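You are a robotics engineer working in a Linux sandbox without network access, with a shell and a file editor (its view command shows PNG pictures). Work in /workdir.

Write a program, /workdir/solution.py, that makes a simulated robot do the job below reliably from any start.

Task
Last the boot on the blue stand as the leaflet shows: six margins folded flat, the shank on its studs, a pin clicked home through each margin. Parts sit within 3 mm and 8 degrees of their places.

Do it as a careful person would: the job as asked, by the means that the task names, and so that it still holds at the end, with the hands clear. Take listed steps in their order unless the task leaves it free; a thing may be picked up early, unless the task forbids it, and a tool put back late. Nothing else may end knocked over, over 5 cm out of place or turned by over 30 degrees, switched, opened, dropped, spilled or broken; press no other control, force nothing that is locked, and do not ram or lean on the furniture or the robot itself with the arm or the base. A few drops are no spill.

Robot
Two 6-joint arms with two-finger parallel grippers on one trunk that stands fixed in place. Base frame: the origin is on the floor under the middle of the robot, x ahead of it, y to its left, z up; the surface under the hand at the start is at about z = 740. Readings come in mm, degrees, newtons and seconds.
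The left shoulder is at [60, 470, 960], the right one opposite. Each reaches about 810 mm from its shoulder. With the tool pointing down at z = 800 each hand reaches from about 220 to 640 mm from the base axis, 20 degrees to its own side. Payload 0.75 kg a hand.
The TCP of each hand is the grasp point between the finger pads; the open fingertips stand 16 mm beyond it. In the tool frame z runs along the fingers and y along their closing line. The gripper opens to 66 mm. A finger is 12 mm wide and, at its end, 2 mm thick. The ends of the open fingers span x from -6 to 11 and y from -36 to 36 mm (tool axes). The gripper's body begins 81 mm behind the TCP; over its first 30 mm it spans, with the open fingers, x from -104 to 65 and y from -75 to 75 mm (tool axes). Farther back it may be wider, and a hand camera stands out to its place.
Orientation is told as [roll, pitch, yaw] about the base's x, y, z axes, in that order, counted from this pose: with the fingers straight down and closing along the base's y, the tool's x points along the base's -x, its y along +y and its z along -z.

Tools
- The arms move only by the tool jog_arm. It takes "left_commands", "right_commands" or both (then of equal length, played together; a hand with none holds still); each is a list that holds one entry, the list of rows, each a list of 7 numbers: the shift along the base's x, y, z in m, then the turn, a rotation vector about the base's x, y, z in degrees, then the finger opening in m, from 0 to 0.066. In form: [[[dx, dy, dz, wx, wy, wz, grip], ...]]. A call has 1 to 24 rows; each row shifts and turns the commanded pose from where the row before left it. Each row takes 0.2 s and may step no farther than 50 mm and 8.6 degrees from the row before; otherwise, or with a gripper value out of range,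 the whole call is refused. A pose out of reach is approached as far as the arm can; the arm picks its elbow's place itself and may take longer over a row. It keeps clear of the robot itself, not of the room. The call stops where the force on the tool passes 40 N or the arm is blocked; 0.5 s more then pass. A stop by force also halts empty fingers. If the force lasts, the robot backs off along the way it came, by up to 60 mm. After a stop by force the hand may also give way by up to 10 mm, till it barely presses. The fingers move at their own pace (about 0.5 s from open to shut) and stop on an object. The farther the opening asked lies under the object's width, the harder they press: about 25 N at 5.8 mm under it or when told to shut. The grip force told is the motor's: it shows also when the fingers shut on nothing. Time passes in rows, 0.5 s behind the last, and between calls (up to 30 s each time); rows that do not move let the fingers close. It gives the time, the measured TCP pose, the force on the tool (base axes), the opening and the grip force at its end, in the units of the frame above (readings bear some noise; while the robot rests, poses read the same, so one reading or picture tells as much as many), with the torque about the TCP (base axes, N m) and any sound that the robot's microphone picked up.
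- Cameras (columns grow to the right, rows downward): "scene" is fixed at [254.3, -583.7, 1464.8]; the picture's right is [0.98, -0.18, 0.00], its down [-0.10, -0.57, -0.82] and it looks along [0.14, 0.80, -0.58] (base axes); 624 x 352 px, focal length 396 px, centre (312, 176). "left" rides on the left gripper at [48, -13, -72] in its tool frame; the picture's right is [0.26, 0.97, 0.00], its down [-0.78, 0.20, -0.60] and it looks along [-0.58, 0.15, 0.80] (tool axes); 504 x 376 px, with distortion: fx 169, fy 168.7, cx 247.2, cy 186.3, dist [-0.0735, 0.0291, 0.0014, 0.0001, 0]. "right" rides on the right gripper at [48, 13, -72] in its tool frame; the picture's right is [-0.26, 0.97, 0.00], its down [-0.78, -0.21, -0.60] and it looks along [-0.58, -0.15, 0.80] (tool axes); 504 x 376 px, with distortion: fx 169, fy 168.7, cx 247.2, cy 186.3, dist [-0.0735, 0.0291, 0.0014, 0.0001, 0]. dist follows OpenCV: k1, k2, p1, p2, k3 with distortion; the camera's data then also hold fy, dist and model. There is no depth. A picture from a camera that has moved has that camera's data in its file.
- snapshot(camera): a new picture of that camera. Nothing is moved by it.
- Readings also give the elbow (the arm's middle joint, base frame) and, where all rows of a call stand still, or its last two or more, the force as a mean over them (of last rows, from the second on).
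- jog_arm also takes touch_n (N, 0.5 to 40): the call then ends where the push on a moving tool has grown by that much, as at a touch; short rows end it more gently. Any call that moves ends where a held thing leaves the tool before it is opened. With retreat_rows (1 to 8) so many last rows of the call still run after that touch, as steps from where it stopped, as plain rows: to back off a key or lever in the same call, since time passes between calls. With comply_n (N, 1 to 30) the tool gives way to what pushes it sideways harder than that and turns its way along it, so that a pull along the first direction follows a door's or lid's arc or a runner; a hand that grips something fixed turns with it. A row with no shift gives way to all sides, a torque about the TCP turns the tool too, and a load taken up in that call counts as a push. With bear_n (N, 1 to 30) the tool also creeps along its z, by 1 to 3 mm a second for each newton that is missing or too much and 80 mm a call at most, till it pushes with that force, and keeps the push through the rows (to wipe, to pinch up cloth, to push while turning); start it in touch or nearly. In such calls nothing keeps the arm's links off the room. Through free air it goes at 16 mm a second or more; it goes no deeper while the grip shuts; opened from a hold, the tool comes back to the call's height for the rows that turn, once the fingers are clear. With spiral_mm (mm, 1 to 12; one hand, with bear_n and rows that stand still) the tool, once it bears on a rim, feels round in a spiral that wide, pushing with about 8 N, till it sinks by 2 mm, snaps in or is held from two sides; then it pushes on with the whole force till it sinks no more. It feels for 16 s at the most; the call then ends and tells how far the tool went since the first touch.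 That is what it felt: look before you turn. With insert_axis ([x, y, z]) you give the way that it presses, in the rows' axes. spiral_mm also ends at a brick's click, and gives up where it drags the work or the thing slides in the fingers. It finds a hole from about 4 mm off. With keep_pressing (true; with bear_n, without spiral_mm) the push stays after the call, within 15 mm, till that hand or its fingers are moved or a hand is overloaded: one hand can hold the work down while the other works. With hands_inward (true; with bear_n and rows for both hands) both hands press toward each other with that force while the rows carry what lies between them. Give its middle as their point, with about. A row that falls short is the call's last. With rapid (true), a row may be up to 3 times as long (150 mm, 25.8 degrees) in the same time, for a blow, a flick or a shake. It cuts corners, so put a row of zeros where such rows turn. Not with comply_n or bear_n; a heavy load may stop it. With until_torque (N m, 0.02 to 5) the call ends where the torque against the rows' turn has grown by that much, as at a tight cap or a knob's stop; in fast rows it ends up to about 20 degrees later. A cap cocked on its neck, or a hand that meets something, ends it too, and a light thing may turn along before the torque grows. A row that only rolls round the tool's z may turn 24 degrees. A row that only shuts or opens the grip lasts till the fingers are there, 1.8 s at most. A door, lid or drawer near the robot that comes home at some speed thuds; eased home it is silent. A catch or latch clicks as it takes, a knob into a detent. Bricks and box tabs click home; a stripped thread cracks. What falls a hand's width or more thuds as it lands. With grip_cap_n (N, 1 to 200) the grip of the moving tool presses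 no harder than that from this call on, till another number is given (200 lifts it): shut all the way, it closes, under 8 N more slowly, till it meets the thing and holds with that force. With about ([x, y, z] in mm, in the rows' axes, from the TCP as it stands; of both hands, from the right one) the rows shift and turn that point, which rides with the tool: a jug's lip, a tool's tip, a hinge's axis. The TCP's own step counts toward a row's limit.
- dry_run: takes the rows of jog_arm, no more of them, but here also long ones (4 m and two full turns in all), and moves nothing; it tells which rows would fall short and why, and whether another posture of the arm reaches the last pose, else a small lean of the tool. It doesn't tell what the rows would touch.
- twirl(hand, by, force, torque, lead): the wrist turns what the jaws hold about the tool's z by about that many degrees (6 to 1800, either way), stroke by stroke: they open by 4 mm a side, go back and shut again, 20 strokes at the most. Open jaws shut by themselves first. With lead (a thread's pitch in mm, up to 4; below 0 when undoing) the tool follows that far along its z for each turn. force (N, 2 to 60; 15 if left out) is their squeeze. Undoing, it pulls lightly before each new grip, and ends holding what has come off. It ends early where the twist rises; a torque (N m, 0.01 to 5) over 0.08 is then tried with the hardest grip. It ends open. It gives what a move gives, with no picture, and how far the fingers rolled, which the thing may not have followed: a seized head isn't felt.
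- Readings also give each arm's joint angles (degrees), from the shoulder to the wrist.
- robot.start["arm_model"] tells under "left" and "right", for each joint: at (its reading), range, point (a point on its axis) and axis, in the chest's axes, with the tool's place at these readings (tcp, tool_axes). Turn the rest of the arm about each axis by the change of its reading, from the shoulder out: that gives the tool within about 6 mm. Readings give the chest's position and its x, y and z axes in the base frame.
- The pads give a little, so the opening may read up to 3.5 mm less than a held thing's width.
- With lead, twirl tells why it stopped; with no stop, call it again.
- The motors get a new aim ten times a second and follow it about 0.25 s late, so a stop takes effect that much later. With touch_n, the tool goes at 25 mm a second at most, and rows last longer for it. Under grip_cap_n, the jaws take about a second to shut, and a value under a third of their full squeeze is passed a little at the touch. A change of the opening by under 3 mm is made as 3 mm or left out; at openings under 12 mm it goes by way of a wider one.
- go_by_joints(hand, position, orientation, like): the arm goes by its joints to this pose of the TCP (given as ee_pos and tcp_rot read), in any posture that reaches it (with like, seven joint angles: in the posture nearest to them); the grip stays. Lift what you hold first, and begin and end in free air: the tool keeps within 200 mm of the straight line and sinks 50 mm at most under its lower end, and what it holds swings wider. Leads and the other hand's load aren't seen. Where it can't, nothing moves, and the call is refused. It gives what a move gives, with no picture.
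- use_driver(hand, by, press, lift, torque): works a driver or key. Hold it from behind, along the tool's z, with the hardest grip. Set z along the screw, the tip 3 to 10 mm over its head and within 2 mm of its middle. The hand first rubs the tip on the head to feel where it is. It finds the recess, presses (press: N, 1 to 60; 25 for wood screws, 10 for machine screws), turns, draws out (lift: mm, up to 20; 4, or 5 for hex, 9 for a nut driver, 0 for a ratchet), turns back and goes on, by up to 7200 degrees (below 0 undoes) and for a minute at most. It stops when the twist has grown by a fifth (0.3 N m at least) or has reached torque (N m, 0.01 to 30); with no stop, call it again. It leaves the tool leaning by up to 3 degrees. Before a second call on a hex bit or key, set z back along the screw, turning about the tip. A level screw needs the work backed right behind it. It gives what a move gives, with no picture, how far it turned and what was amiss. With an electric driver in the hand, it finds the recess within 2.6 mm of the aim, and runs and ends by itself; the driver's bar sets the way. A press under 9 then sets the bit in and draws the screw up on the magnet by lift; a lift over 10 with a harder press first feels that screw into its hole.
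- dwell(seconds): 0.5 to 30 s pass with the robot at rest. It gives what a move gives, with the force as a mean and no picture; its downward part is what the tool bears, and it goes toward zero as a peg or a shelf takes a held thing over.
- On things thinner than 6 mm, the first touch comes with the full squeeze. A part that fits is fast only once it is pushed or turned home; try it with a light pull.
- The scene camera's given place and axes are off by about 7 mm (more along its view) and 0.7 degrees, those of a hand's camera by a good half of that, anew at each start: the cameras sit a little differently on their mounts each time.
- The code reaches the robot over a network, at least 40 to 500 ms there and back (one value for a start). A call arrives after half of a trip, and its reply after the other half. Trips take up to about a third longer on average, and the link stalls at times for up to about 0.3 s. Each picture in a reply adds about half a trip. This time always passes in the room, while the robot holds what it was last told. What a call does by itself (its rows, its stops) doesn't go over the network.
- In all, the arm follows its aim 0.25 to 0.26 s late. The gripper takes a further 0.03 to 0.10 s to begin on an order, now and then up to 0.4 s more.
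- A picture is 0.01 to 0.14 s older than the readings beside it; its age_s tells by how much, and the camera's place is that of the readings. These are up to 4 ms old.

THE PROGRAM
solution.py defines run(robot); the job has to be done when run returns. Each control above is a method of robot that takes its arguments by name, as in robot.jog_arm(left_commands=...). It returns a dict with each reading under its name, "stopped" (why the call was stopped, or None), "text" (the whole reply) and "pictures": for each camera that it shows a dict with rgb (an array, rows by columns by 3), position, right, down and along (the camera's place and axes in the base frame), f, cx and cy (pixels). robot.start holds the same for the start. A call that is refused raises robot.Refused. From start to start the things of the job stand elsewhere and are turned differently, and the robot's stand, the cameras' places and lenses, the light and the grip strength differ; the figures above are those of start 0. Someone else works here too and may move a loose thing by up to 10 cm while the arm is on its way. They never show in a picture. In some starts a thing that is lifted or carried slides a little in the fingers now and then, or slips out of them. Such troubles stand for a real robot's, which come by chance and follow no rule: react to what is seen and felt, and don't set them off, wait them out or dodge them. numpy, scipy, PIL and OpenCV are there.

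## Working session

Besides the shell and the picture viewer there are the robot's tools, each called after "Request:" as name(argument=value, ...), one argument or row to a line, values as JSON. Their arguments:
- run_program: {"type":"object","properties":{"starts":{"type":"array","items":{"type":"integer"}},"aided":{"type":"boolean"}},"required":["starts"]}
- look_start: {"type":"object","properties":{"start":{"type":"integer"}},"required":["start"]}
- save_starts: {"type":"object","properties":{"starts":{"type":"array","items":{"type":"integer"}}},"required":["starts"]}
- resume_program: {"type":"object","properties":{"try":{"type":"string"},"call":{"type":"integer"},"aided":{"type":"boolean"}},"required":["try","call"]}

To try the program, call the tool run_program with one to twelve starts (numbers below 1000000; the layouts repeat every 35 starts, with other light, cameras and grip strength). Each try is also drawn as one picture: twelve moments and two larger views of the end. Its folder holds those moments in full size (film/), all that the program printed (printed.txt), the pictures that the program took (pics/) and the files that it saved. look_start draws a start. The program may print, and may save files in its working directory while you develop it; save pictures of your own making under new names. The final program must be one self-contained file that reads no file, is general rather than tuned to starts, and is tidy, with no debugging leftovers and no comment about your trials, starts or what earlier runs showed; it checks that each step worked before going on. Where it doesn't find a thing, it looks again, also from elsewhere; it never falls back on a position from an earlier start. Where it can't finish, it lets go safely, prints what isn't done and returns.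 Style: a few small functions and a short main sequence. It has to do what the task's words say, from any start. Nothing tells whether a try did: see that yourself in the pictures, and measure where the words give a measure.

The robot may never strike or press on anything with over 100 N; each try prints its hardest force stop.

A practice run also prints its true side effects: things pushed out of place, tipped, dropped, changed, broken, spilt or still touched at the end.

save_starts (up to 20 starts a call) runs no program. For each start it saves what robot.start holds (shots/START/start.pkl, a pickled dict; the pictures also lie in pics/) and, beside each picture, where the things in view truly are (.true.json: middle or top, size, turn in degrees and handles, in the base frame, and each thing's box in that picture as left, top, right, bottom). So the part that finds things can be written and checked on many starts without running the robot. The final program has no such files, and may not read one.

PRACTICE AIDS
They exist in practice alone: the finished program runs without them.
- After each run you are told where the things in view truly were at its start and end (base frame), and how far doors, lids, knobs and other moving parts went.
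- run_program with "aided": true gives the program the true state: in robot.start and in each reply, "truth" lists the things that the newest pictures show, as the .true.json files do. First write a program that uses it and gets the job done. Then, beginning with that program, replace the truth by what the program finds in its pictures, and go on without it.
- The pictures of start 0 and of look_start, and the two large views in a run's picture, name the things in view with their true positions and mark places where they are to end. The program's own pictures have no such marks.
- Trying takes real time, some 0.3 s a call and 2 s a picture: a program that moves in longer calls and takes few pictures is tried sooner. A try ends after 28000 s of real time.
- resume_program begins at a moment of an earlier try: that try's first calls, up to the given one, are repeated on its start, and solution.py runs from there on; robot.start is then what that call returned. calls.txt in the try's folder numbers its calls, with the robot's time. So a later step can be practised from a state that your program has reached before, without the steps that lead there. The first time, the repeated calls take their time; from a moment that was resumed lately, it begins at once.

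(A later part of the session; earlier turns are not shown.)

Request:
run_program(
  starts=[1015,1016,1017,1018,1019,1020,1021,1022,1023,1024,1025,1026],
  aided=false,
)

```text
start 1015: the program ran to its end; ended at 1073 s after 610 calls; force stops 0; side effects: none; picture: runs/040_start1015/film.png
truly, at the start (base frame, mm): steel shank middle [493.0, 30.0, 762.0], turned -90.0 degrees; red lasting pin middle [311.0, 7.0, 746.0], turned 82.0 degrees; red lasting pin middle [383.0, -58.0, 746.0], turned 104.0 degrees; red lasting pin middle [324.0, 117.0, 746.0], turned -60.0 degrees; red lasting pin middle [454.0, -105.0, 746.0], turned -177.0 degrees; red lasting pin middle [297.0, 186.0, 746.0], turned 150.0 degrees; near ball margin middle [424.0, 221.0, 926.0], turned to 77.9 degrees (shut 0.0, open 80.0); near waist margin middle [430.0, 274.0, 926.0], turned to 75.9 degrees (shut 0.0, open 80.0); near heel margin middle [434.0, 327.0, 926.0], turned to 77.1 degrees (shut 0.0, open 80.0); far waist margin middle [496.0, 274.0, 926.0], turned to 74.1 degrees (shut 0.0, open 80.0); far ball margin middle [500.0, 221.0, 926.0], turned to 76.6 degrees (shut 0.0, open 80.0); far heel margin middle [492.0, 327.0, 926.0], turned to 74.5 degrees (shut 0.0, open 80.0); pin block middle [448.0, 30.0, 750.0], turned -90.0 degrees; orange heel lift middle [460.0, -220.0, 744.0], turned -88.0 degrees; brown heel lift middle [369.0, -310.0, 744.0], turned -100.0 degrees
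truly, at the end (base frame, mm): steel shank middle [464.0, 293.0, 919.0], turned 90.0 degrees; red lasting pin middle [487.0, 274.0, 923.0], turned 108.0 degrees; red lasting pin middle [434.0, 221.0, 923.0], turned 46.0 degrees; red lasting pin middle [439.0, 274.0, 923.0], turned -79.0 degrees; red lasting pin middle [483.0, 326.0, 923.0], turned 107.0 degrees; red lasting pin middle [443.0, 326.0, 923.0], turned 105.0 degrees; red lasting pin middle [490.0, 221.0, 923.0], turned 93.0 degrees; near heel margin middle [441.0, 327.0, 917.0], turned to -0.0 degrees (shut 0.0, open 80.0); far heel margin middle [486.0, 327.0, 917.0], turned to -0.0 degrees (shut 0.0, open 80.0); near waist margin middle [437.0, 273.0, 917.0], turned to -0.0 degrees (shut 0.0, open 80.0); far waist margin middle [489.0, 273.0, 917.0], turned to -0.0 degrees (shut 0.0, open 80.0); near ball margin middle [432.0, 221.0, 917.0], turned to -0.0 degrees (shut 0.0, open 80.0); press bar middle [338.0, -495.0, 746.0], turned -90.0 degrees; far ball margin middle [493.0, 221.0, 917.0], turned to -0.0 degrees (shut 0.0, open 80.0); brown heel lift middle [369.0, -310.0, 744.0], turned -100.0 degrees; orange heel lift middle [369.0, -680.0, 744.0], turned -83.0 degrees
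truly, parts that move: near ball margin turns from 0 (shut) to 80 (open) degrees: 77.9 at the start, -0 to 77.9 on the way, -0 at the end; near waist margin turns from 0 (shut) to 80 (open) degrees: 75.9 at the start, -0 to 75.9 on the way, -0 at the end; near heel margin turns from 0 (shut) to 80 (open) degrees: 77.1 at the start, -0 to 77.1 on the way, -0 at the end; far waist margin turns from 0 (shut) to 80 (open) degrees: 74.1 at the start, -0 to 74.1 on the way, -0 at the end; far ball margin turns from 0 (shut) to 80 (open) degrees: 76.6 at the start, -0 to 76.6 on the way, -0 at the end; far heel margin turns from 0 (shut) to 80 (open) degrees: 74.5 at the start, -0 to 74.5 on the way, -0 at the end
set_pin, attempt 1: a pin is not plain to see

start 1016: the program ran to its end; ended at 981 s after 532 calls; force stops 0; side effects: none; picture: runs/040_start1016/film.png
truly, at the start (base frame, mm): steel shank middle [400.0, 52.0, 762.0], turned -68.0 degrees; red lasting pin middle [528.0, -72.0, 746.0], turned 35.0 degrees; red lasting pin middle [402.0, -85.0, 746.0], turned 10.0 degrees; red lasting pin middle [325.0, 104.0, 746.0], turned 66.0 degrees; red lasting pin middle [529.0, 36.0, 746.0], turned -57.0 degrees; near ball margin middle [424.0, 221.0, 926.0], turned to 77.9 degrees (shut 0.0, open 80.0); near waist margin middle [430.0, 274.0, 926.0], turned to 75.9 degrees (shut 0.0, open 80.0); near heel margin middle [434.0, 327.0, 926.0], turned to 77.1 degrees (shut 0.0, open 80.0); far ball margin middle [500.0, 221.0, 926.0], turned to 76.6 degrees (shut 0.0, open 80.0); far waist margin middle [496.0, 274.0, 926.0], turned to 74.1 degrees (shut 0.0, open 80.0); far heel margin middle [492.0, 327.0, 926.0], turned to 74.5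 degrees (shut 0.0, open 80.0); pin block middle [359.0, 35.0, 750.0], turned -68.0 degrees; orange heel lift middle [460.0, -220.0, 744.0], turned -88.0 degrees; brown heel lift middle [369.0, -310.0, 744.0], turned -100.0 degrees
truly, at the end (base frame, mm): steel shank middle [463.0, 293.0, 919.0], turned 90.0 degrees; red lasting pin middle [443.0, 327.0, 924.0], turned 97.0 degrees; red lasting pin middle [434.0, 221.0, 923.0], turned 101.0 degrees; red lasting pin middle [439.0, 274.0, 923.0], turned 175.0 degrees; red lasting pin middle [490.0, 222.0, 923.0], turned 66.0 degrees; red lasting pin middle [487.0, 275.0, 923.0], turned 82.0 degrees; red lasting pin middle [483.0, 327.0, 923.0], turned 53.0 degrees; near heel margin middle [441.0, 327.0, 917.0], turned to -0.0 degrees (shut 0.0, open 80.0); far heel margin middle [485.0, 327.0, 917.0], turned to -0.0 degrees (shut 0.0, open 80.0); near waist margin middle [437.0, 273.0, 917.0], turned to -0.0 degrees (shut 0.0, open 80.0); far waist margin middle [489.0, 273.0, 917.0], turned to -0.0 degrees (shut 0.0, open 80.0); near ball margin middle [432.0, 221.0, 917.0], turned to -0.0 degrees (shut 0.0, open 80.0); press bar middle [338.0, -495.0, 746.0], turned -90.0 degrees; far ball margin middle [493.0, 221.0, 917.0], turned to -0.0 degrees (shut 0.0, open 80.0); orange flannel middle [404.0, 660.0, 759.0], its own corners [[318.0, 655.0, 741.0], [412.0, 591.0, 742.0], [508.0, 658.0, 742.0], [341.0, 747.0, 745.0]], 30% lying open; brown heel lift middle [369.0, -310.0, 744.0], turned -100.0 degrees
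truly, parts that move: near ball margin turns from 0 (shut) to 80 (open) degrees: 77.9 at the start, -0 to 77.9 on the way, -0 at the end; near waist margin turns from 0 (shut) to 80 (open) degrees: 75.9 at the start, -0 to 75.9 on the way, -0 at the end; near heel margin turns from 0 (shut) to 80 (open) degrees: 77.1 at the start, -0 to 77.1 on the way, -0 at the end; far ball margin turns from 0 (shut) to 80 (open) degrees: 76.6 at the start, -0 to 76.6 on the way, -0 at the end; far waist margin turns from 0 (shut) to 80 (open) degrees: 74.1 at the start, -0 to 74.1 on the way, -0 at the end; far heel margin turns from 0 (shut) to 80 (open) degrees: 74.5 at the start, -0 to 74.5 on the way, -0 at the end

start 1017: the program ran to its end; ended at 1763 s after 788 calls; force stops 1, the hardest at 40 N; side effects: none; picture: runs/040_start1017/film.png
truly, at the start (base frame, mm): steel shank middle [475.0, -90.0, 762.0], turned -87.0 degrees; red lasting pin middle [407.0, 48.0, 750.0], turned -144.0 degrees; red lasting pin middle [286.0, 0.0, 746.0], turned -175.0 degrees; red lasting pin middle [445.0, -209.0, 746.0], turned -38.0 degrees; red lasting pin middle [517.0, -198.0, 746.0], turned 174.0 degrees; red lasting pin middle [539.0, -56.0, 746.0], turned -90.0 degrees; near ball margin middle [424.0, 121.0, 926.0], turned to 77.9 degrees (shut 0.0, open 80.0); near waist margin middle [430.0, 174.0, 926.0], turned to 75.9 degrees (shut 0.0, open 80.0); near heel margin middle [434.0, 227.0, 926.0], turned to 77.1 degrees (shut 0.0, open 80.0); far ball margin middle [500.0, 121.0, 926.0], turned to 76.6 degrees (shut 0.0, open 80.0); far waist margin middle [496.0, 174.0, 926.0], turned to 74.1 degrees (shut 0.0, open 80.0); far heel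 margin middle [492.0, 227.0, 926.0], turned to 74.5 degrees (shut 0.0, open 80.0); pin block middle [430.0, -93.0, 750.0], turned -87.0 degrees; orange heel lift middle [460.0, -320.0, 744.0], turned -88.0 degrees; brown heel lift middle [369.0, -410.0, 744.0], turned -100.0 degrees; black top piece middle [548.0, -320.0, 744.0], turned -98.0 degrees
truly, at the end (base frame, mm): steel shank middle [463.0, 193.0, 919.0], turned -90.0 degrees; red lasting pin middle [483.0, 227.0, 923.0], turned 83.0 degrees; red lasting pin middle [490.0, 121.0, 923.0], turned 54.0 degrees; red lasting pin middle [487.0, 174.0, 923.0], turned 123.0 degrees; red lasting pin middle [434.0, 122.0, 923.0], turned 76.0 degrees; red lasting pin middle [439.0, 174.0, 923.0], turned 100.0 degrees; red lasting pin middle [443.0, 227.0, 923.0], turned 107.0 degrees; near heel margin middle [441.0, 227.0, 917.0], turned to -0.0 degrees (shut 0.0, open 80.0); orange flannel middle [404.0, 560.0, 759.0], its own corners [[318.0, 555.0, 741.0], [412.0, 491.0, 742.0], [508.0, 558.0, 742.0], [341.0, 647.0, 745.0]], 30% lying open; far heel margin middle [485.0, 227.0, 917.0], turned to -0.0 degrees (shut 0.0, open 80.0); brown heel lift middle [369.0, -410.0, 744.0], turned -100.0 degrees; near waist margin middle [437.0, 173.0, 917.0], turned to -0.0 degrees (shut 0.0, open 80.0); press bar middle [338.0, -595.0, 746.0], turned -90.0 degrees; far waist margin middle [489.0, 173.0, 917.0], turned to -0.0 degrees (shut 0.0, open 80.0); near ball margin middle [432.0, 121.0, 917.0], turned to -0.0 degrees (shut 0.0, open 80.0); orange heel lift middle [460.0, -320.0, 744.0], turned -88.0 degrees
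truly, parts that move: near ball margin turns from 0 (shut) to 80 (open) degrees: 77.9 at the start, -0 to 77.9 on the way, -0 at the end; near waist margin turns from 0 (shut) to 80 (open) degrees: 75.9 at the start, -0 to 75.9 on the way, -0 at the end; near heel margin turns from 0 (shut) to 80 (open) degrees: 77.1 at the start, -0 to 77.1 on the way, -0 at the end; far ball margin turns from 0 (shut) to 80 (open) degrees: 76.6 at the start, -0 to 76.6 on the way, -0 at the end; far waist margin turns from 0 (shut) to 80 (open) degrees: 74.1 at the start, -0 to 74.1 on the way, -0 at the end; far heel margin turns from 0 (shut) to 80 (open) degrees: 74.5 at the start, -0 to 74.5 on the way, -0 at the end
set_pin, attempt 1: a pin is not plain to see

start 1018: the program ran to its end; ended at 1173 s after 638 calls; force stops 0; side effects: none; picture: runs/040_start1018/film.png
truly, at the start (base frame, mm): steel shank middle [493.0, -70.0, 762.0], turned -90.0 degrees; red lasting pin middle [341.0, -69.0, 746.0], turned -125.0 degrees; red lasting pin middle [371.0, 76.0, 746.0], turned 164.0 degrees; red lasting pin middle [288.0, 126.0, 746.0], turned -6.0 degrees; red lasting pin middle [382.0, -195.0, 746.0], turned 23.0 degrees; red lasting pin middle [310.0, -169.0, 746.0], turned 146.0 degrees; red lasting pin middle [481.0, -194.0, 746.0], turned 19.0 degrees; near ball margin middle [424.0, 121.0, 926.0], turned to 77.9 degrees (shut 0.0, open 80.0); near waist margin middle [430.0, 174.0, 926.0], turned to 75.9 degrees (shut 0.0, open 80.0); near heel margin middle [434.0, 227.0, 926.0], turned to 77.1 degrees (shut 0.0, open 80.0); far ball margin middle [500.0, 121.0, 926.0], turned to 76.6 degrees (shut 0.0, open 80.0); far waist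 margin middle [496.0, 174.0, 926.0], turned to 74.1 degrees (shut 0.0, open 80.0); far heel margin middle [492.0, 227.0, 926.0], turned to 74.5 degrees (shut 0.0, open 80.0); pin block middle [448.0, -70.0, 750.0], turned -90.0 degrees; orange heel lift middle [460.0, -320.0, 744.0], turned -88.0 degrees; brown heel lift middle [369.0, -410.0, 744.0], turned -100.0 degrees
truly, at the end (base frame, mm): steel shank middle [463.0, 194.0, 919.0], turned -91.0 degrees; red lasting pin middle [483.0, 227.0, 923.0], turned 125.0 degrees; red lasting pin middle [434.0, 121.0, 923.0], turned 121.0 degrees; red lasting pin middle [490.0, 121.0, 923.0], turned 102.0 degrees; red lasting pin middle [439.0, 174.0, 923.0], turned 103.0 degrees; red lasting pin middle [487.0, 174.0, 923.0], turned 149.0 degrees; red lasting pin middle [443.0, 227.0, 923.0], turned 101.0 degrees; near heel margin middle [441.0, 227.0, 917.0], turned to -0.0 degrees (shut 0.0, open 80.0); orange flannel middle [404.0, 559.0, 759.0], its own corners [[318.0, 555.0, 741.0], [412.0, 491.0, 742.0], [508.0, 558.0, 742.0], [342.0, 647.0, 745.0]], 30% lying open; far heel margin middle [485.0, 227.0, 917.0], turned to -0.0 degrees (shut 0.0, open 80.0); brown heel lift middle [369.0, -410.0, 744.0], turned -100.0 degrees; near waist margin middle [437.0, 173.0, 917.0], turned to -0.0 degrees (shut 0.0, open 80.0); press bar middle [338.0, -595.0, 746.0], turned -90.0 degrees; far waist margin middle [489.0, 173.0, 917.0], turned to -0.0 degrees (shut 0.0, open 80.0); near ball margin middle [432.0, 121.0, 917.0], turned to -0.0 degrees (shut 0.0, open 80.0); orange heel lift middle [460.0, -320.0, 744.0], turned -88.0 degrees
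truly, parts that move: near ball margin turns from 0 (shut) to 80 (open) degrees: 77.9 at the start, -0 to 77.9 on the way, -0 at the end; near waist margin turns from 0 (shut) to 80 (open) degrees: 75.9 at the start, -0 to 75.9 on the way, -0 at the end; near heel margin turns from 0 (shut) to 80 (open) degrees: 77.1 at the start, -0 to 77.1 on the way, -0 at the end; far ball margin turns from 0 (shut) to 80 (open) degrees: 76.6 at the start, -0 to 76.6 on the way, -0 at the end; far waist margin turns from 0 (shut) to 80 (open) degrees: 74.1 at the start, -0 to 74.1 on the way, -0 at the end; far heel margin turns from 0 (shut) to 80 (open) degrees: 74.5 at the start, -0 to 74.5 on the way, -0 at the end

start 1019: the program ran to its end; ended at 1236 s after 619 calls; force stops 0; side effects: none; picture: runs/040_start1019/film.png
truly, at the start (base frame, mm): steel shank middle [493.0, -20.0, 762.0], turned -90.0 degrees; red lasting pin middle [356.0, 155.0, 746.0], turned 66.0 degrees; red lasting pin middle [410.0, 109.0, 751.0], turned -180.0 degrees; red lasting pin middle [346.0, 8.0, 746.0], turned -81.0 degrees; red lasting pin middle [589.0, -49.0, 746.0], turned -121.0 degrees; red lasting pin middle [291.0, -65.0, 746.0], turned 150.0 degrees; red lasting pin middle [550.0, -133.0, 746.0], turned -33.0 degrees; near ball margin middle [424.0, 171.0, 926.0], turned to 77.9 degrees (shut 0.0, open 80.0); near waist margin middle [430.0, 224.0, 926.0], turned to 75.9 degrees (shut 0.0, open 80.0); near heel margin middle [434.0, 277.0, 926.0], turned to 77.1 degrees (shut 0.0, open 80.0); far ball margin middle [500.0, 171.0, 926.0], turned to 76.6 degrees (shut 0.0, open 80.0); far waist margin middle [496.0, 224.0, 926.0], turned to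 74.1 degrees (shut 0.0, open 80.0); far heel margin middle [492.0, 277.0, 926.0], turned to 74.5 degrees (shut 0.0, open 80.0); pin block middle [448.0, -20.0, 750.0], turned -90.0 degrees; orange heel lift middle [460.0, -270.0, 744.0], turned -88.0 degrees; brown heel lift middle [369.0, -360.0, 744.0], turned -100.0 degrees
truly, at the end (base frame, mm): steel shank middle [463.0, 243.0, 919.0], turned -89.0 degrees; red lasting pin middle [434.0, 171.0, 923.0], turned 86.0 degrees; red lasting pin middle [439.0, 224.0, 923.0], turned 103.0 degrees; red lasting pin middle [487.0, 225.0, 923.0], turned 97.0 degrees; red lasting pin middle [483.0, 276.0, 923.0], turned 100.0 degrees; red lasting pin middle [490.0, 171.0, 923.0], turned 122.0 degrees; red lasting pin middle [443.0, 277.0, 923.0], turned 107.0 degrees; near heel margin middle [441.0, 277.0, 917.0], turned to -0.0 degrees (shut 0.0, open 80.0); far heel margin middle [485.0, 277.0, 917.0], turned to -0.0 degrees (shut 0.0, open 80.0); press bar middle [338.0, -545.0, 746.0], turned -90.0 degrees; near waist margin middle [437.0, 223.0, 917.0], turned to -0.0 degrees (shut 0.0, open 80.0); brown heel lift middle [369.0, -360.0, 744.0], turned -100.0 degrees; far waist margin middle [489.0, 223.0, 917.0], turned to -0.0 degrees (shut 0.0, open 80.0); near ball margin middle [432.0, 171.0, 917.0], turned to -0.0 degrees (shut 0.0, open 80.0); far ball margin middle [493.0, 171.0, 917.0], turned to -0.0 degrees (shut 0.0, open 80.0); orange heel lift middle [460.0, -270.0, 744.0], turned -88.0 degrees
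truly, parts that move: near ball margin turns from 0 (shut) to 80 (open) degrees: 77.9 at the start, -0 to 77.9 on the way, -0 at the end; near waist margin turns from 0 (shut) to 80 (open) degrees: 75.9 at the start, -0 to 75.9 on the way, -0 at the end; near heel margin turns from 0 (shut) to 80 (open) degrees: 77.1 at the start, -0 to 77.1 on the way, -0 at the end; far ball margin turns from 0 (shut) to 80 (open) degrees: 76.6 at the start, -0 to 76.6 on the way, -0 at the end; far waist margin turns from 0 (shut) to 80 (open) degrees: 74.1 at the start, -0 to 74.1 on the way, -0 at the end; far heel margin turns from 0 (shut) to 80 (open) degrees: 74.5 at the start, -0 to 74.5 on the way, -0 at the end
set_pin, attempt 1: the pin is not where it was

start 1020: the program ran to its end; ended at 1086 s after 586 calls; force stops 0; side effects: none; picture: runs/040_start1020/film.png
truly, at the start (base frame, mm): steel shank middle [493.0, -70.0, 762.0], turned -90.0 degrees; red lasting pin middle [477.0, 14.0, 750.0], turned -97.0 degrees; red lasting pin middle [355.0, 57.0, 746.0], turned -36.0 degrees; red lasting pin middle [370.0, 107.0, 746.0], turned 81.0 degrees; red lasting pin middle [569.0, -103.0, 746.0], turned 90.0 degrees; red lasting pin middle [478.0, -181.0, 746.0], turned -116.0 degrees; red lasting pin middle [402.0, -227.0, 746.0], turned 95.0 degrees; near ball margin middle [424.0, 121.0, 926.0], turned to 77.9 degrees (shut 0.0, open 80.0); near waist margin middle [430.0, 174.0, 926.0], turned to 75.9 degrees (shut 0.0, open 80.0); near heel margin middle [434.0, 227.0, 926.0], turned to 77.1 degrees (shut 0.0, open 80.0); far ball margin middle [500.0, 121.0, 926.0], turned to 76.6 degrees (shut 0.0, open 80.0); far waist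 margin middle [496.0, 174.0, 926.0], turned to 74.1 degrees (shut 0.0, open 80.0); far heel margin middle [492.0, 227.0, 926.0], turned to 74.5 degrees (shut 0.0, open 80.0); pin block middle [448.0, -70.0, 750.0], turned -90.0 degrees; orange heel lift middle [460.0, -320.0, 744.0], turned -88.0 degrees; brown heel lift middle [369.0, -410.0, 744.0], turned -100.0 degrees
truly, at the end (base frame, mm): steel shank middle [463.0, 194.0, 919.0], turned -90.0 degrees; red lasting pin middle [434.0, 121.0, 923.0], turned 107.0 degrees; red lasting pin middle [490.0, 121.0, 923.0], turned 76.0 degrees; red lasting pin middle [487.0, 174.0, 923.0], turned 121.0 degrees; red lasting pin middle [443.0, 227.0, 923.0], turned 70.0 degrees; red lasting pin middle [439.0, 174.0, 923.0], turned 77.0 degrees; red lasting pin middle [483.0, 227.0, 923.0], turned 92.0 degrees; near heel margin middle [441.0, 227.0, 917.0], turned to -0.0 degrees (shut 0.0, open 80.0); orange flannel middle [404.0, 559.0, 759.0], its own corners [[318.0, 555.0, 741.0], [412.0, 491.0, 742.0], [508.0, 558.0, 742.0], [342.0, 647.0, 745.0]], 30% lying open; far heel margin middle [485.0, 227.0, 917.0], turned to -0.0 degrees (shut 0.0, open 80.0); near waist margin middle [437.0, 173.0, 917.0], turned to -0.0 degrees (shut 0.0, open 80.0); brown heel lift middle [369.0, -410.0, 744.0], turned -100.0 degrees; press bar middle [338.0, -595.0, 746.0], turned -90.0 degrees; far waist margin middle [489.0, 173.0, 917.0], turned to -0.0 degrees (shut 0.0, open 80.0); near ball margin middle [432.0, 121.0, 917.0], turned to -0.0 degrees (shut 0.0, open 80.0); orange heel lift middle [460.0, -320.0, 744.0], turned -88.0 degrees
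truly, parts that move: near ball margin turns from 0 (shut) to 80 (open) degrees: 77.9 at the start, -0 to 77.9 on the way, -0 at the end; near waist margin turns from 0 (shut) to 80 (open) degrees: 75.9 at the start, -0 to 75.9 on the way, -0 at the end; near heel margin turns from 0 (shut) to 80 (open) degrees: 77.1 at the start, -0 to 77.1 on the way, -0 at the end; far ball margin turns from 0 (shut) to 80 (open) degrees: 76.6 at the start, -0 to 76.6 on the way, -0 at the end; far waist margin turns from 0 (shut) to 80 (open) degrees: 74.1 at the start, -0 to 74.1 on the way, -0 at the end; far heel margin turns from 0 (shut) to 80 (open) degrees: 74.5 at the start, -0 to 74.5 on the way, -0 at the end

start 1021: the program ran to its end; ended at 1229 s after 712 calls; force stops 0; side effects: none; picture: runs/040_start1021/film.png
truly, at the start (base frame, mm): steel shank middle [477.0, -110.0, 762.0], turned -100.0 degrees; red lasting pin middle [473.0, -3.0, 746.0], turned -29.0 degrees; red lasting pin middle [537.0, -150.0, 746.0], turned 179.0 degrees; red lasting pin middle [561.0, 60.0, 746.0], turned -128.0 degrees; red lasting pin middle [301.0, 117.0, 746.0], turned -9.0 degrees; red lasting pin middle [568.0, -149.0, 746.0], turned -91.0 degrees; red lasting pin middle [562.0, -59.0, 746.0], turned 24.0 degrees; near ball margin middle [424.0, 121.0, 926.0], turned to 77.9 degrees (shut 0.0, open 80.0); near waist margin middle [430.0, 174.0, 926.0], turned to 75.9 degrees (shut 0.0, open 80.0); near heel margin middle [434.0, 227.0, 926.0], turned to 77.1 degrees (shut 0.0, open 80.0); far ball margin middle [500.0, 121.0, 926.0], turned to 76.6 degrees (shut 0.0, open 80.0); far waist margin middle [496.0, 174.0, 926.0], turned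 to 74.1 degrees (shut 0.0, open 80.0); far heel margin middle [492.0, 227.0, 926.0], turned to 74.5 degrees (shut 0.0, open 80.0); orange heel lift middle [369.0, -780.0, 744.0], turned -83.0 degrees; press bar middle [338.0, -595.0, 746.0], turned -90.0 degrees; cream heel lift middle [370.0, -870.0, 744.0], turned -96.0 degrees
truly, at the end (base frame, mm): steel shank middle [463.0, 194.0, 919.0], turned -90.0 degrees; red lasting pin middle [483.0, 227.0, 923.0], turned -123.0 degrees; red lasting pin middle [434.0, 121.0, 923.0], turned 10.0 degrees; red lasting pin middle [487.0, 174.0, 923.0], turned 146.0 degrees; red lasting pin middle [491.0, 121.0, 923.0], turned 77.0 degrees; red lasting pin middle [443.0, 227.0, 923.0], turned 81.0 degrees; red lasting pin middle [439.0, 174.0, 923.0], turned 79.0 degrees; near heel margin middle [441.0, 227.0, 917.0], turned to -0.0 degrees (shut 0.0, open 80.0); orange flannel middle [404.0, 559.0, 759.0], its own corners [[318.0, 555.0, 741.0], [412.0, 491.0, 742.0], [508.0, 558.0, 742.0], [342.0, 647.0, 745.0]], 30% lying open; far heel margin middle [485.0, 227.0, 917.0], turned to -0.0 degrees (shut 0.0, open 80.0); brown heel lift middle [369.0, -410.0, 744.0], turned -100.0 degrees; near waist margin middle [437.0, 173.0, 917.0], turned to -0.0 degrees (shut 0.0, open 80.0); press bar middle [338.0, -595.0, 746.0], turned -90.0 degrees; far waist margin middle [489.0, 173.0, 917.0], turned to -0.0 degrees (shut 0.0, open 80.0); near ball margin middle [432.0, 121.0, 917.0], turned to -0.0 degrees (shut 0.0, open 80.0); orange heel lift middle [460.0, -320.0, 744.0], turned -88.0 degrees
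truly, parts that move: near ball margin turns from 0 (shut) to 80 (open) degrees: 77.9 at the start, -0 to 77.9 on the way, -0 at the end; near waist margin turns from 0 (shut) to 80 (open) degrees: 75.9 at the start, -0 to 75.9 on the way, -0 at the end; near heel margin turns from 0 (shut) to 80 (open) degrees: 77.1 at the start, -0 to 77.1 on the way, -0 at the end; far ball margin turns from 0 (shut) to 80 (open) degrees: 76.6 at the start, -0 to 76.6 on the way, -0 at the end; far waist margin turns from 0 (shut) to 80 (open) degrees: 74.1 at the start, -0 to 74.1 on the way, -0 at the end; far heel margin turns from 0 (shut) to 80 (open) degrees: 74.5 at the start, -0 to 74.5 on the way, -0 at the end
set_pin, attempt 1: a pin is not plain to see

start 1022: the program ran to its end; ended at 1210 s after 623 calls; force stops 0; side effects: none; picture: runs/040_start1022/film.png
truly, at the start (base frame, mm): steel shank middle [543.0, -20.0, 762.0], turned -90.0 degrees; red lasting pin middle [425.0, 85.0, 746.0], turned 159.0 degrees; red lasting pin middle [505.0, 37.0, 750.0], turned 152.0 degrees; red lasting pin middle [582.0, -171.0, 746.0], turned 27.0 degrees; red lasting pin middle [402.0, -119.0, 746.0], turned -115.0 degrees; red lasting pin middle [338.0, 94.0, 746.0], turned -78.0 degrees; red lasting pin middle [466.0, -105.0, 746.0], turned -136.0 degrees; near ball margin middle [474.0, 171.0, 926.0], turned to 77.9 degrees (shut 0.0, open 80.0); near waist margin middle [480.0, 224.0, 926.0], turned to 75.9 degrees (shut 0.0, open 80.0); near heel margin middle [484.0, 277.0, 926.0], turned to 77.1 degrees (shut 0.0, open 80.0); far ball margin middle [550.0, 171.0, 926.0], turned to 76.6 degrees (shut 0.0, open 80.0); far waist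 margin middle [546.0, 224.0, 926.0], turned to 74.1 degrees (shut 0.0, open 80.0); far heel margin middle [542.0, 277.0, 926.0], turned to 74.5 degrees (shut 0.0, open 80.0); pin block middle [498.0, -20.0, 750.0], turned -90.0 degrees; orange heel lift middle [510.0, -270.0, 744.0], turned -88.0 degrees; brown heel lift middle [419.0, -360.0, 744.0], turned -100.0 degrees
truly, at the end (base frame, mm): steel shank middle [513.0, 244.0, 919.0], turned -90.0 degrees; red lasting pin middle [533.0, 277.0, 923.0], turned 105.0 degrees; red lasting pin middle [489.0, 224.0, 923.0], turned -2.0 degrees; red lasting pin middle [493.0, 276.0, 923.0], turned 38.0 degrees; red lasting pin middle [537.0, 224.0, 923.0], turned 113.0 degrees; red lasting pin middle [540.0, 171.0, 923.0], turned 99.0 degrees; red lasting pin middle [484.0, 171.0, 923.0], turned 102.0 degrees; near heel margin middle [491.0, 277.0, 917.0], turned to -0.0 degrees (shut 0.0, open 80.0); press bar middle [388.0, -545.0, 746.0], turned -90.0 degrees; far heel margin middle [535.0, 277.0, 917.0], turned to -0.0 degrees (shut 0.0, open 80.0); near waist margin middle [487.0, 223.0, 917.0], turned to -0.0 degrees (shut 0.0, open 80.0); brown heel lift middle [419.0, -360.0, 744.0], turned -100.0 degrees; far waist margin middle [539.0, 223.0, 917.0], turned to -0.0 degrees (shut 0.0, open 80.0); near ball margin middle [482.0, 171.0, 917.0], turned to -0.0 degrees (shut 0.0, open 80.0); far ball margin middle [543.0, 171.0, 917.0], turned to -0.0 degrees (shut 0.0, open 80.0); orange heel lift middle [419.0, -730.0, 744.0], turned -83.0 degrees
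truly, parts that move: near ball margin turns from 0 (shut) to 80 (open) degrees: 77.9 at the start, -0 to 77.9 on the way, -0 at the end; near waist margin turns from 0 (shut) to 80 (open) degrees: 75.9 at the start, -0 to 75.9 on the way, -0 at the end; near heel margin turns from 0 (shut) to 80 (open) degrees: 77.1 at the start, -0 to 77.1 on the way, -0 at the end; far ball margin turns from 0 (shut) to 80 (open) degrees: 76.6 at the start, -0 to 76.6 on the way, -0 at the end; far waist margin turns from 0 (shut) to 80 (open) degrees: 74.1 at the start, -0 to 74.1 on the way, -0 at the end; far heel margin turns from 0 (shut) to 80 (open) degrees: 74.5 at the start, -0 to 74.5 on the way, -0 at the end

start 1023: the program ran to its end; ended at 1284 s after 615 calls; force stops 0; side effects: none; picture: runs/040_start1023/film.png
truly, at the start (base frame, mm): steel shank middle [493.0, -70.0, 762.0], turned -90.0 degrees; red lasting pin middle [279.0, -31.0, 746.0], turned 91.0 degrees; red lasting pin middle [574.0, -39.0, 746.0], turned 35.0 degrees; red lasting pin middle [318.0, -104.0, 746.0], turned -103.0 degrees; red lasting pin middle [374.0, -154.0, 746.0], turned -37.0 degrees; red lasting pin middle [577.0, -124.0, 746.0], turned 44.0 degrees; red lasting pin middle [527.0, -167.0, 746.0], turned -125.0 degrees; near ball margin middle [424.0, 121.0, 926.0], turned to 77.9 degrees (shut 0.0, open 80.0); near waist margin middle [430.0, 174.0, 926.0], turned to 75.9 degrees (shut 0.0, open 80.0); near heel margin middle [434.0, 227.0, 926.0], turned to 77.1 degrees (shut 0.0, open 80.0); far ball margin middle [500.0, 121.0, 926.0], turned to 76.6 degrees (shut 0.0, open 80.0); far waist margin middle [496.0, 174.0, 926.0], turned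 to 74.1 degrees (shut 0.0, open 80.0); far heel margin middle [492.0, 227.0, 926.0], turned to 74.5 degrees (shut 0.0, open 80.0); pin block middle [448.0, -70.0, 750.0], turned -90.0 degrees; orange heel lift middle [460.0, -320.0, 744.0], turned -88.0 degrees; brown heel lift middle [369.0, -410.0, 744.0], turned -100.0 degrees
truly, at the end (base frame, mm): steel shank middle [463.0, 193.0, 919.0], turned -90.0 degrees; red lasting pin middle [490.0, 121.0, 923.0], turned 147.0 degrees; red lasting pin middle [483.0, 226.0, 923.0], turned 100.0 degrees; red lasting pin middle [487.0, 174.0, 923.0], turned 92.0 degrees; red lasting pin middle [434.0, 121.0, 923.0], turned 35.0 degrees; red lasting pin middle [443.0, 226.0, 923.0], turned 80.0 degrees; red lasting pin middle [439.0, 174.0, 923.0], turned 78.0 degrees; near heel margin middle [441.0, 227.0, 917.0], turned to -0.0 degrees (shut 0.0, open 80.0); brown heel lift middle [369.0, -410.0, 744.0], turned -100.0 degrees; orange flannel middle [404.0, 559.0, 759.0], its own corners [[318.0, 555.0, 741.0], [412.0, 491.0, 742.0], [508.0, 558.0, 742.0], [342.0, 647.0, 745.0]], 30% lying open; press bar middle [338.0, -595.0, 746.0], turned -90.0 degrees; far heel margin middle [485.0, 227.0, 917.0], turned to -0.0 degrees (shut 0.0, open 80.0); near waist margin middle [437.0, 173.0, 917.0], turned to -0.0 degrees (shut 0.0, open 80.0); orange heel lift middle [460.0, -320.0, 744.0], turned -88.0 degrees; far waist margin middle [489.0, 173.0, 917.0], turned to -0.0 degrees (shut 0.0, open 80.0); cream heel lift middle [550.0, -411.0, 744.0], turned -100.0 degrees
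truly, parts that move: near ball margin turns from 0 (shut) to 80 (open) degrees: 77.9 at the start, -0 to 77.9 on the way, -0 at the end; near waist margin turns from 0 (shut) to 80 (open) degrees: 75.9 at the start, -0 to 75.9 on the way, -0 at the end; near heel margin turns from 0 (shut) to 80 (open) degrees: 77.1 at the start, -0 to 77.1 on the way, -0 at the end; far ball margin turns from 0 (shut) to 80 (open) degrees: 76.6 at the start, -0 to 76.6 on the way, -0 at the end; far waist margin turns from 0 (shut) to 80 (open) degrees: 74.1 at the start, -0 to 74.1 on the way, -0 at the end; far heel margin turns from 0 (shut) to 80 (open) degrees: 74.5 at the start, -0 to 74.5 on the way, -0 at the end

start 1024: the program ran to its end; ended at 1041 s after 531 calls; force stops 0; side effects: none; picture: runs/040_start1024/film.png
truly, at the start (base frame, mm): steel shank middle [456.0, 33.0, 762.0], turned -90.0 degrees; red lasting pin middle [312.0, 140.0, 746.0], turned 80.0 degrees; red lasting pin middle [265.0, -36.0, 746.0], turned 165.0 degrees; red lasting pin middle [420.0, 64.0, 752.0], turned 162.0 degrees; red lasting pin middle [525.0, -29.0, 746.0], turned -36.0 degrees; red lasting pin middle [270.0, 52.0, 746.0], turned -163.0 degrees; red lasting pin middle [333.0, 264.0, 746.0], turned 89.0 degrees; near ball margin middle [374.0, 221.0, 926.0], turned to 77.9 degrees (shut 0.0, open 80.0); near waist margin middle [380.0, 274.0, 926.0], turned to 75.9 degrees (shut 0.0, open 80.0); near heel margin middle [384.0, 327.0, 926.0], turned to 77.1 degrees (shut 0.0, open 80.0); far ball margin middle [450.0, 221.0, 926.0], turned to 76.6 degrees (shut 0.0, open 80.0); far waist margin middle [446.0, 274.0, 926.0], turned to 74.1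 degrees (shut 0.0, open 80.0); far heel margin middle [442.0, 327.0, 926.0], turned to 74.5 degrees (shut 0.0, open 80.0); pin block middle [411.0, 33.0, 750.0], turned -90.0 degrees; orange heel lift middle [410.0, -220.0, 744.0], turned -88.0 degrees; brown heel lift middle [319.0, -310.0, 744.0], turned -100.0 degrees
truly, at the end (base frame, mm): steel shank middle [413.0, 294.0, 919.0], turned 90.0 degrees; red lasting pin middle [433.0, 326.0, 923.0], turned 90.0 degrees; red lasting pin middle [440.0, 221.0, 923.0], turned 102.0 degrees; red lasting pin middle [393.0, 327.0, 923.0], turned 144.0 degrees; red lasting pin middle [389.0, 274.0, 923.0], turned 57.0 degrees; red lasting pin middle [437.0, 274.0, 923.0], turned 92.0 degrees; red lasting pin middle [384.0, 221.0, 923.0], turned 77.0 degrees; near heel margin middle [391.0, 327.0, 917.0], turned to -0.0 degrees (shut 0.0, open 80.0); far heel margin middle [436.0, 327.0, 917.0], turned to -0.0 degrees (shut 0.0, open 80.0); near waist margin middle [387.0, 273.0, 917.0], turned to -0.0 degrees (shut 0.0, open 80.0); far waist margin middle [439.0, 273.0, 917.0], turned to -0.0 degrees (shut 0.0, open 80.0); near ball margin middle [382.0, 221.0, 917.0], turned to -0.0 degrees (shut 0.0, open 80.0); far ball margin middle [443.0, 221.0, 917.0], turned to -0.0 degrees (shut 0.0, open 80.0); press bar middle [288.0, -495.0, 746.0], turned -90.0 degrees; orange flannel middle [355.0, 659.0, 759.0], its own corners [[269.0, 655.0, 741.0], [362.0, 591.0, 742.0], [458.0, 658.0, 742.0], [292.0, 747.0, 745.0]], 30% lying open; brown heel lift middle [319.0, -310.0, 744.0], turned -100.0 degrees
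truly, parts that move: near ball margin turns from 0 (shut) to 80 (open) degrees: 77.9 at the start, -0 to 77.9 on the way, -0 at the end; near waist margin turns from 0 (shut) to 80 (open) degrees: 75.9 at the start, -0 to 75.9 on the way, -0 at the end; near heel margin turns from 0 (shut) to 80 (open) degrees: 77.1 at the start, -0 to 77.1 on the way, -0 at the end; far ball margin turns from 0 (shut) to 80 (open) degrees: 76.6 at the start, -0 to 76.6 on the way, -0 at the end; far waist margin turns from 0 (shut) to 80 (open) degrees: 74.1 at the start, -0 to 74.1 on the way, -0 at the end; far heel margin turns from 0 (shut) to 80 (open) degrees: 74.5 at the start, -0 to 74.5 on the way, -0 at the end

start 1025: the program ran to its end; ended at 1020 s after 544 calls; force stops 0; side effects: none; picture: runs/040_start1025/film.png
truly, at the start (base frame, mm): steel shank middle [493.0, -70.0, 762.0], turned -90.0 degrees; red lasting pin middle [292.0, 126.0, 746.0], turned -141.0 degrees; red lasting pin middle [402.0, -150.0, 746.0], turned 13.0 degrees; red lasting pin middle [392.0, -212.0, 746.0], turned 13.0 degrees; red lasting pin middle [360.0, -92.0, 746.0], turned -36.0 degrees; red lasting pin middle [380.0, 72.0, 746.0], turned -153.0 degrees; red lasting pin middle [582.0, -56.0, 746.0], turned 104.0 degrees; near ball margin middle [424.0, 121.0, 926.0], turned to 77.9 degrees (shut 0.0, open 80.0); near waist margin middle [430.0, 174.0, 926.0], turned to 75.9 degrees (shut 0.0, open 80.0); near heel margin middle [434.0, 227.0, 926.0], turned to 77.1 degrees (shut 0.0, open 80.0); far ball margin middle [500.0, 121.0, 926.0], turned to 76.6 degrees (shut 0.0, open 80.0); far waist margin middle [496.0, 174.0, 926.0], turned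 to 74.1 degrees (shut 0.0, open 80.0); far heel margin middle [492.0, 227.0, 926.0], turned to 74.5 degrees (shut 0.0, open 80.0); pin block middle [448.0, -70.0, 750.0], turned -90.0 degrees
truly, at the end (base frame, mm): steel shank middle [463.0, 193.0, 919.0], turned -90.0 degrees; red lasting pin middle [490.0, 121.0, 923.0], turned 97.0 degrees; red lasting pin middle [443.0, 227.0, 923.0], turned 114.0 degrees; red lasting pin middle [439.0, 174.0, 923.0], turned 105.0 degrees; red lasting pin middle [483.0, 227.0, 923.0], turned 91.0 degrees; red lasting pin middle [434.0, 121.0, 923.0], turned 103.0 degrees; red lasting pin middle [487.0, 175.0, 923.0], turned 62.0 degrees; near heel margin middle [441.0, 227.0, 917.0], turned to -0.0 degrees (shut 0.0, open 80.0); far heel margin middle [485.0, 227.0, 917.0], turned to -0.0 degrees (shut 0.0, open 80.0); near waist margin middle [437.0, 173.0, 917.0], turned to -0.0 degrees (shut 0.0, open 80.0); brown heel lift middle [369.0, -410.0, 744.0], turned -100.0 degrees; press bar middle [338.0, -595.0, 746.0], turned -90.0 degrees; far waist margin middle [489.0, 173.0, 917.0], turned to -0.0 degrees (shut 0.0, open 80.0); near ball margin middle [432.0, 121.0, 917.0], turned to -0.0 degrees (shut 0.0, open 80.0); orange heel lift middle [460.0, -320.0, 744.0], turned -88.0 degrees; far ball margin middle [493.0, 121.0, 917.0], turned to -0.0 degrees (shut 0.0, open 80.0)
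truly, parts that move: near ball margin turns from 0 (shut) to 80 (open) degrees: 77.9 at the start, -0 to 77.9 on the way, -0 at the end; near waist margin turns from 0 (shut) to 80 (open) degrees: 75.9 at the start, -0 to 75.9 on the way, -0 at the end; near heel margin turns from 0 (shut) to 80 (open) degrees: 77.1 at the start, -0 to 77.1 on the way, -0 at the end; far ball margin turns from 0 (shut) to 80 (open) degrees: 76.6 at the start, -0 to 76.6 on the way, -0 at the end; far waist margin turns from 0 (shut) to 80 (open) degrees: 74.1 at the start, -0 to 74.1 on the way, -0 at the end; far heel margin turns from 0 (shut) to 80 (open) degrees: 74.5 at the start, -0 to 74.5 on the way, -0 at the end

start 1026: the program ran to its end; ended at 1112 s after 610 calls; force stops 0; side effects: none; picture: runs/040_start1026/film.png
truly, at the start (base frame, mm): steel shank middle [493.0, -70.0, 762.0], turned -90.0 degrees; red lasting pin middle [586.0, -40.0, 746.0], turned 105.0 degrees; red lasting pin middle [555.0, -93.0, 746.0], turned -63.0 degrees; red lasting pin middle [375.0, 70.0, 746.0], turned 138.0 degrees; red lasting pin middle [313.0, 22.0, 746.0], turned 9.0 degrees; red lasting pin middle [306.0, -105.0, 746.0], turned 174.0 degrees; red lasting pin middle [535.0, -200.0, 746.0], turned -179.0 degrees; near ball margin middle [424.0, 121.0, 926.0], turned to 77.9 degrees (shut 0.0, open 80.0); near waist margin middle [430.0, 174.0, 926.0], turned to 75.9 degrees (shut 0.0, open 80.0); near heel margin middle [434.0, 227.0, 926.0], turned to 77.1 degrees (shut 0.0, open 80.0); far ball margin middle [500.0, 121.0, 926.0], turned to 76.6 degrees (shut 0.0, open 80.0); far waist margin middle [496.0, 174.0, 926.0], turned to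 74.1 degrees (shut 0.0, open 80.0); far heel margin middle [492.0, 227.0, 926.0], turned to 74.5 degrees (shut 0.0, open 80.0); pin block middle [448.0, -70.0, 750.0], turned -90.0 degrees; orange heel lift middle [460.0, -320.0, 744.0], turned -88.0 degrees; brown heel lift middle [369.0, -410.0, 744.0], turned -100.0 degrees
truly, at the end (base frame, mm): steel shank middle [463.0, 193.0, 919.0], turned 91.0 degrees; red lasting pin middle [483.0, 227.0, 923.0], turned 91.0 degrees; red lasting pin middle [443.0, 227.0, 923.0], turned 55.0 degrees; red lasting pin middle [434.0, 121.0, 923.0], turned 35.0 degrees; red lasting pin middle [490.0, 121.0, 923.0], turned 77.0 degrees; red lasting pin middle [487.0, 174.0, 923.0], turned 90.0 degrees; red lasting pin middle [439.0, 174.0, 923.0], turned 84.0 degrees; near heel margin middle [441.0, 227.0, 917.0], turned to -0.0 degrees (shut 0.0, open 80.0); far heel margin middle [485.0, 227.0, 917.0], turned to -0.0 degrees (shut 0.0, open 80.0); near waist margin middle [437.0, 173.0, 917.0], turned to -0.0 degrees (shut 0.0, open 80.0); brown heel lift middle [369.0, -410.0, 744.0], turned -100.0 degrees; press bar middle [338.0, -595.0, 746.0], turned -90.0 degrees; far waist margin middle [489.0, 173.0, 917.0], turned to -0.0 degrees (shut 0.0, open 80.0); near ball margin middle [432.0, 121.0, 917.0], turned to -0.0 degrees (shut 0.0, open 80.0); orange heel lift middle [460.0, -320.0, 744.0], turned -88.0 degrees; far ball margin middle [493.0, 121.0, 917.0], turned to -0.0 degrees (shut 0.0, open 80.0)
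truly, parts that move: near ball margin turns from 0 (shut) to 80 (open) degrees: 77.9 at the start, -0 to 77.9 on the way, -0 at the end; near waist margin turns from 0 (shut) to 80 (open) degrees: 75.9 at the start, -0 to 75.9 on the way, -0 at the end; near heel margin turns from 0 (shut) to 80 (open) degrees: 77.1 at the start, -0 to 77.1 on the way, -0 at the end; far ball margin turns from 0 (shut) to 80 (open) degrees: 76.6 at the start, -0 to 76.6 on the way, -0 at the end; far waist margin turns from 0 (shut) to 80 (open) degrees: 74.1 at the start, -0 to 74.1 on the way, -0 at the end; far heel margin turns from 0 (shut) to 80 (open) degrees: 74.5 at the start, -0 to 74.5 on the way, -0 at the end
```

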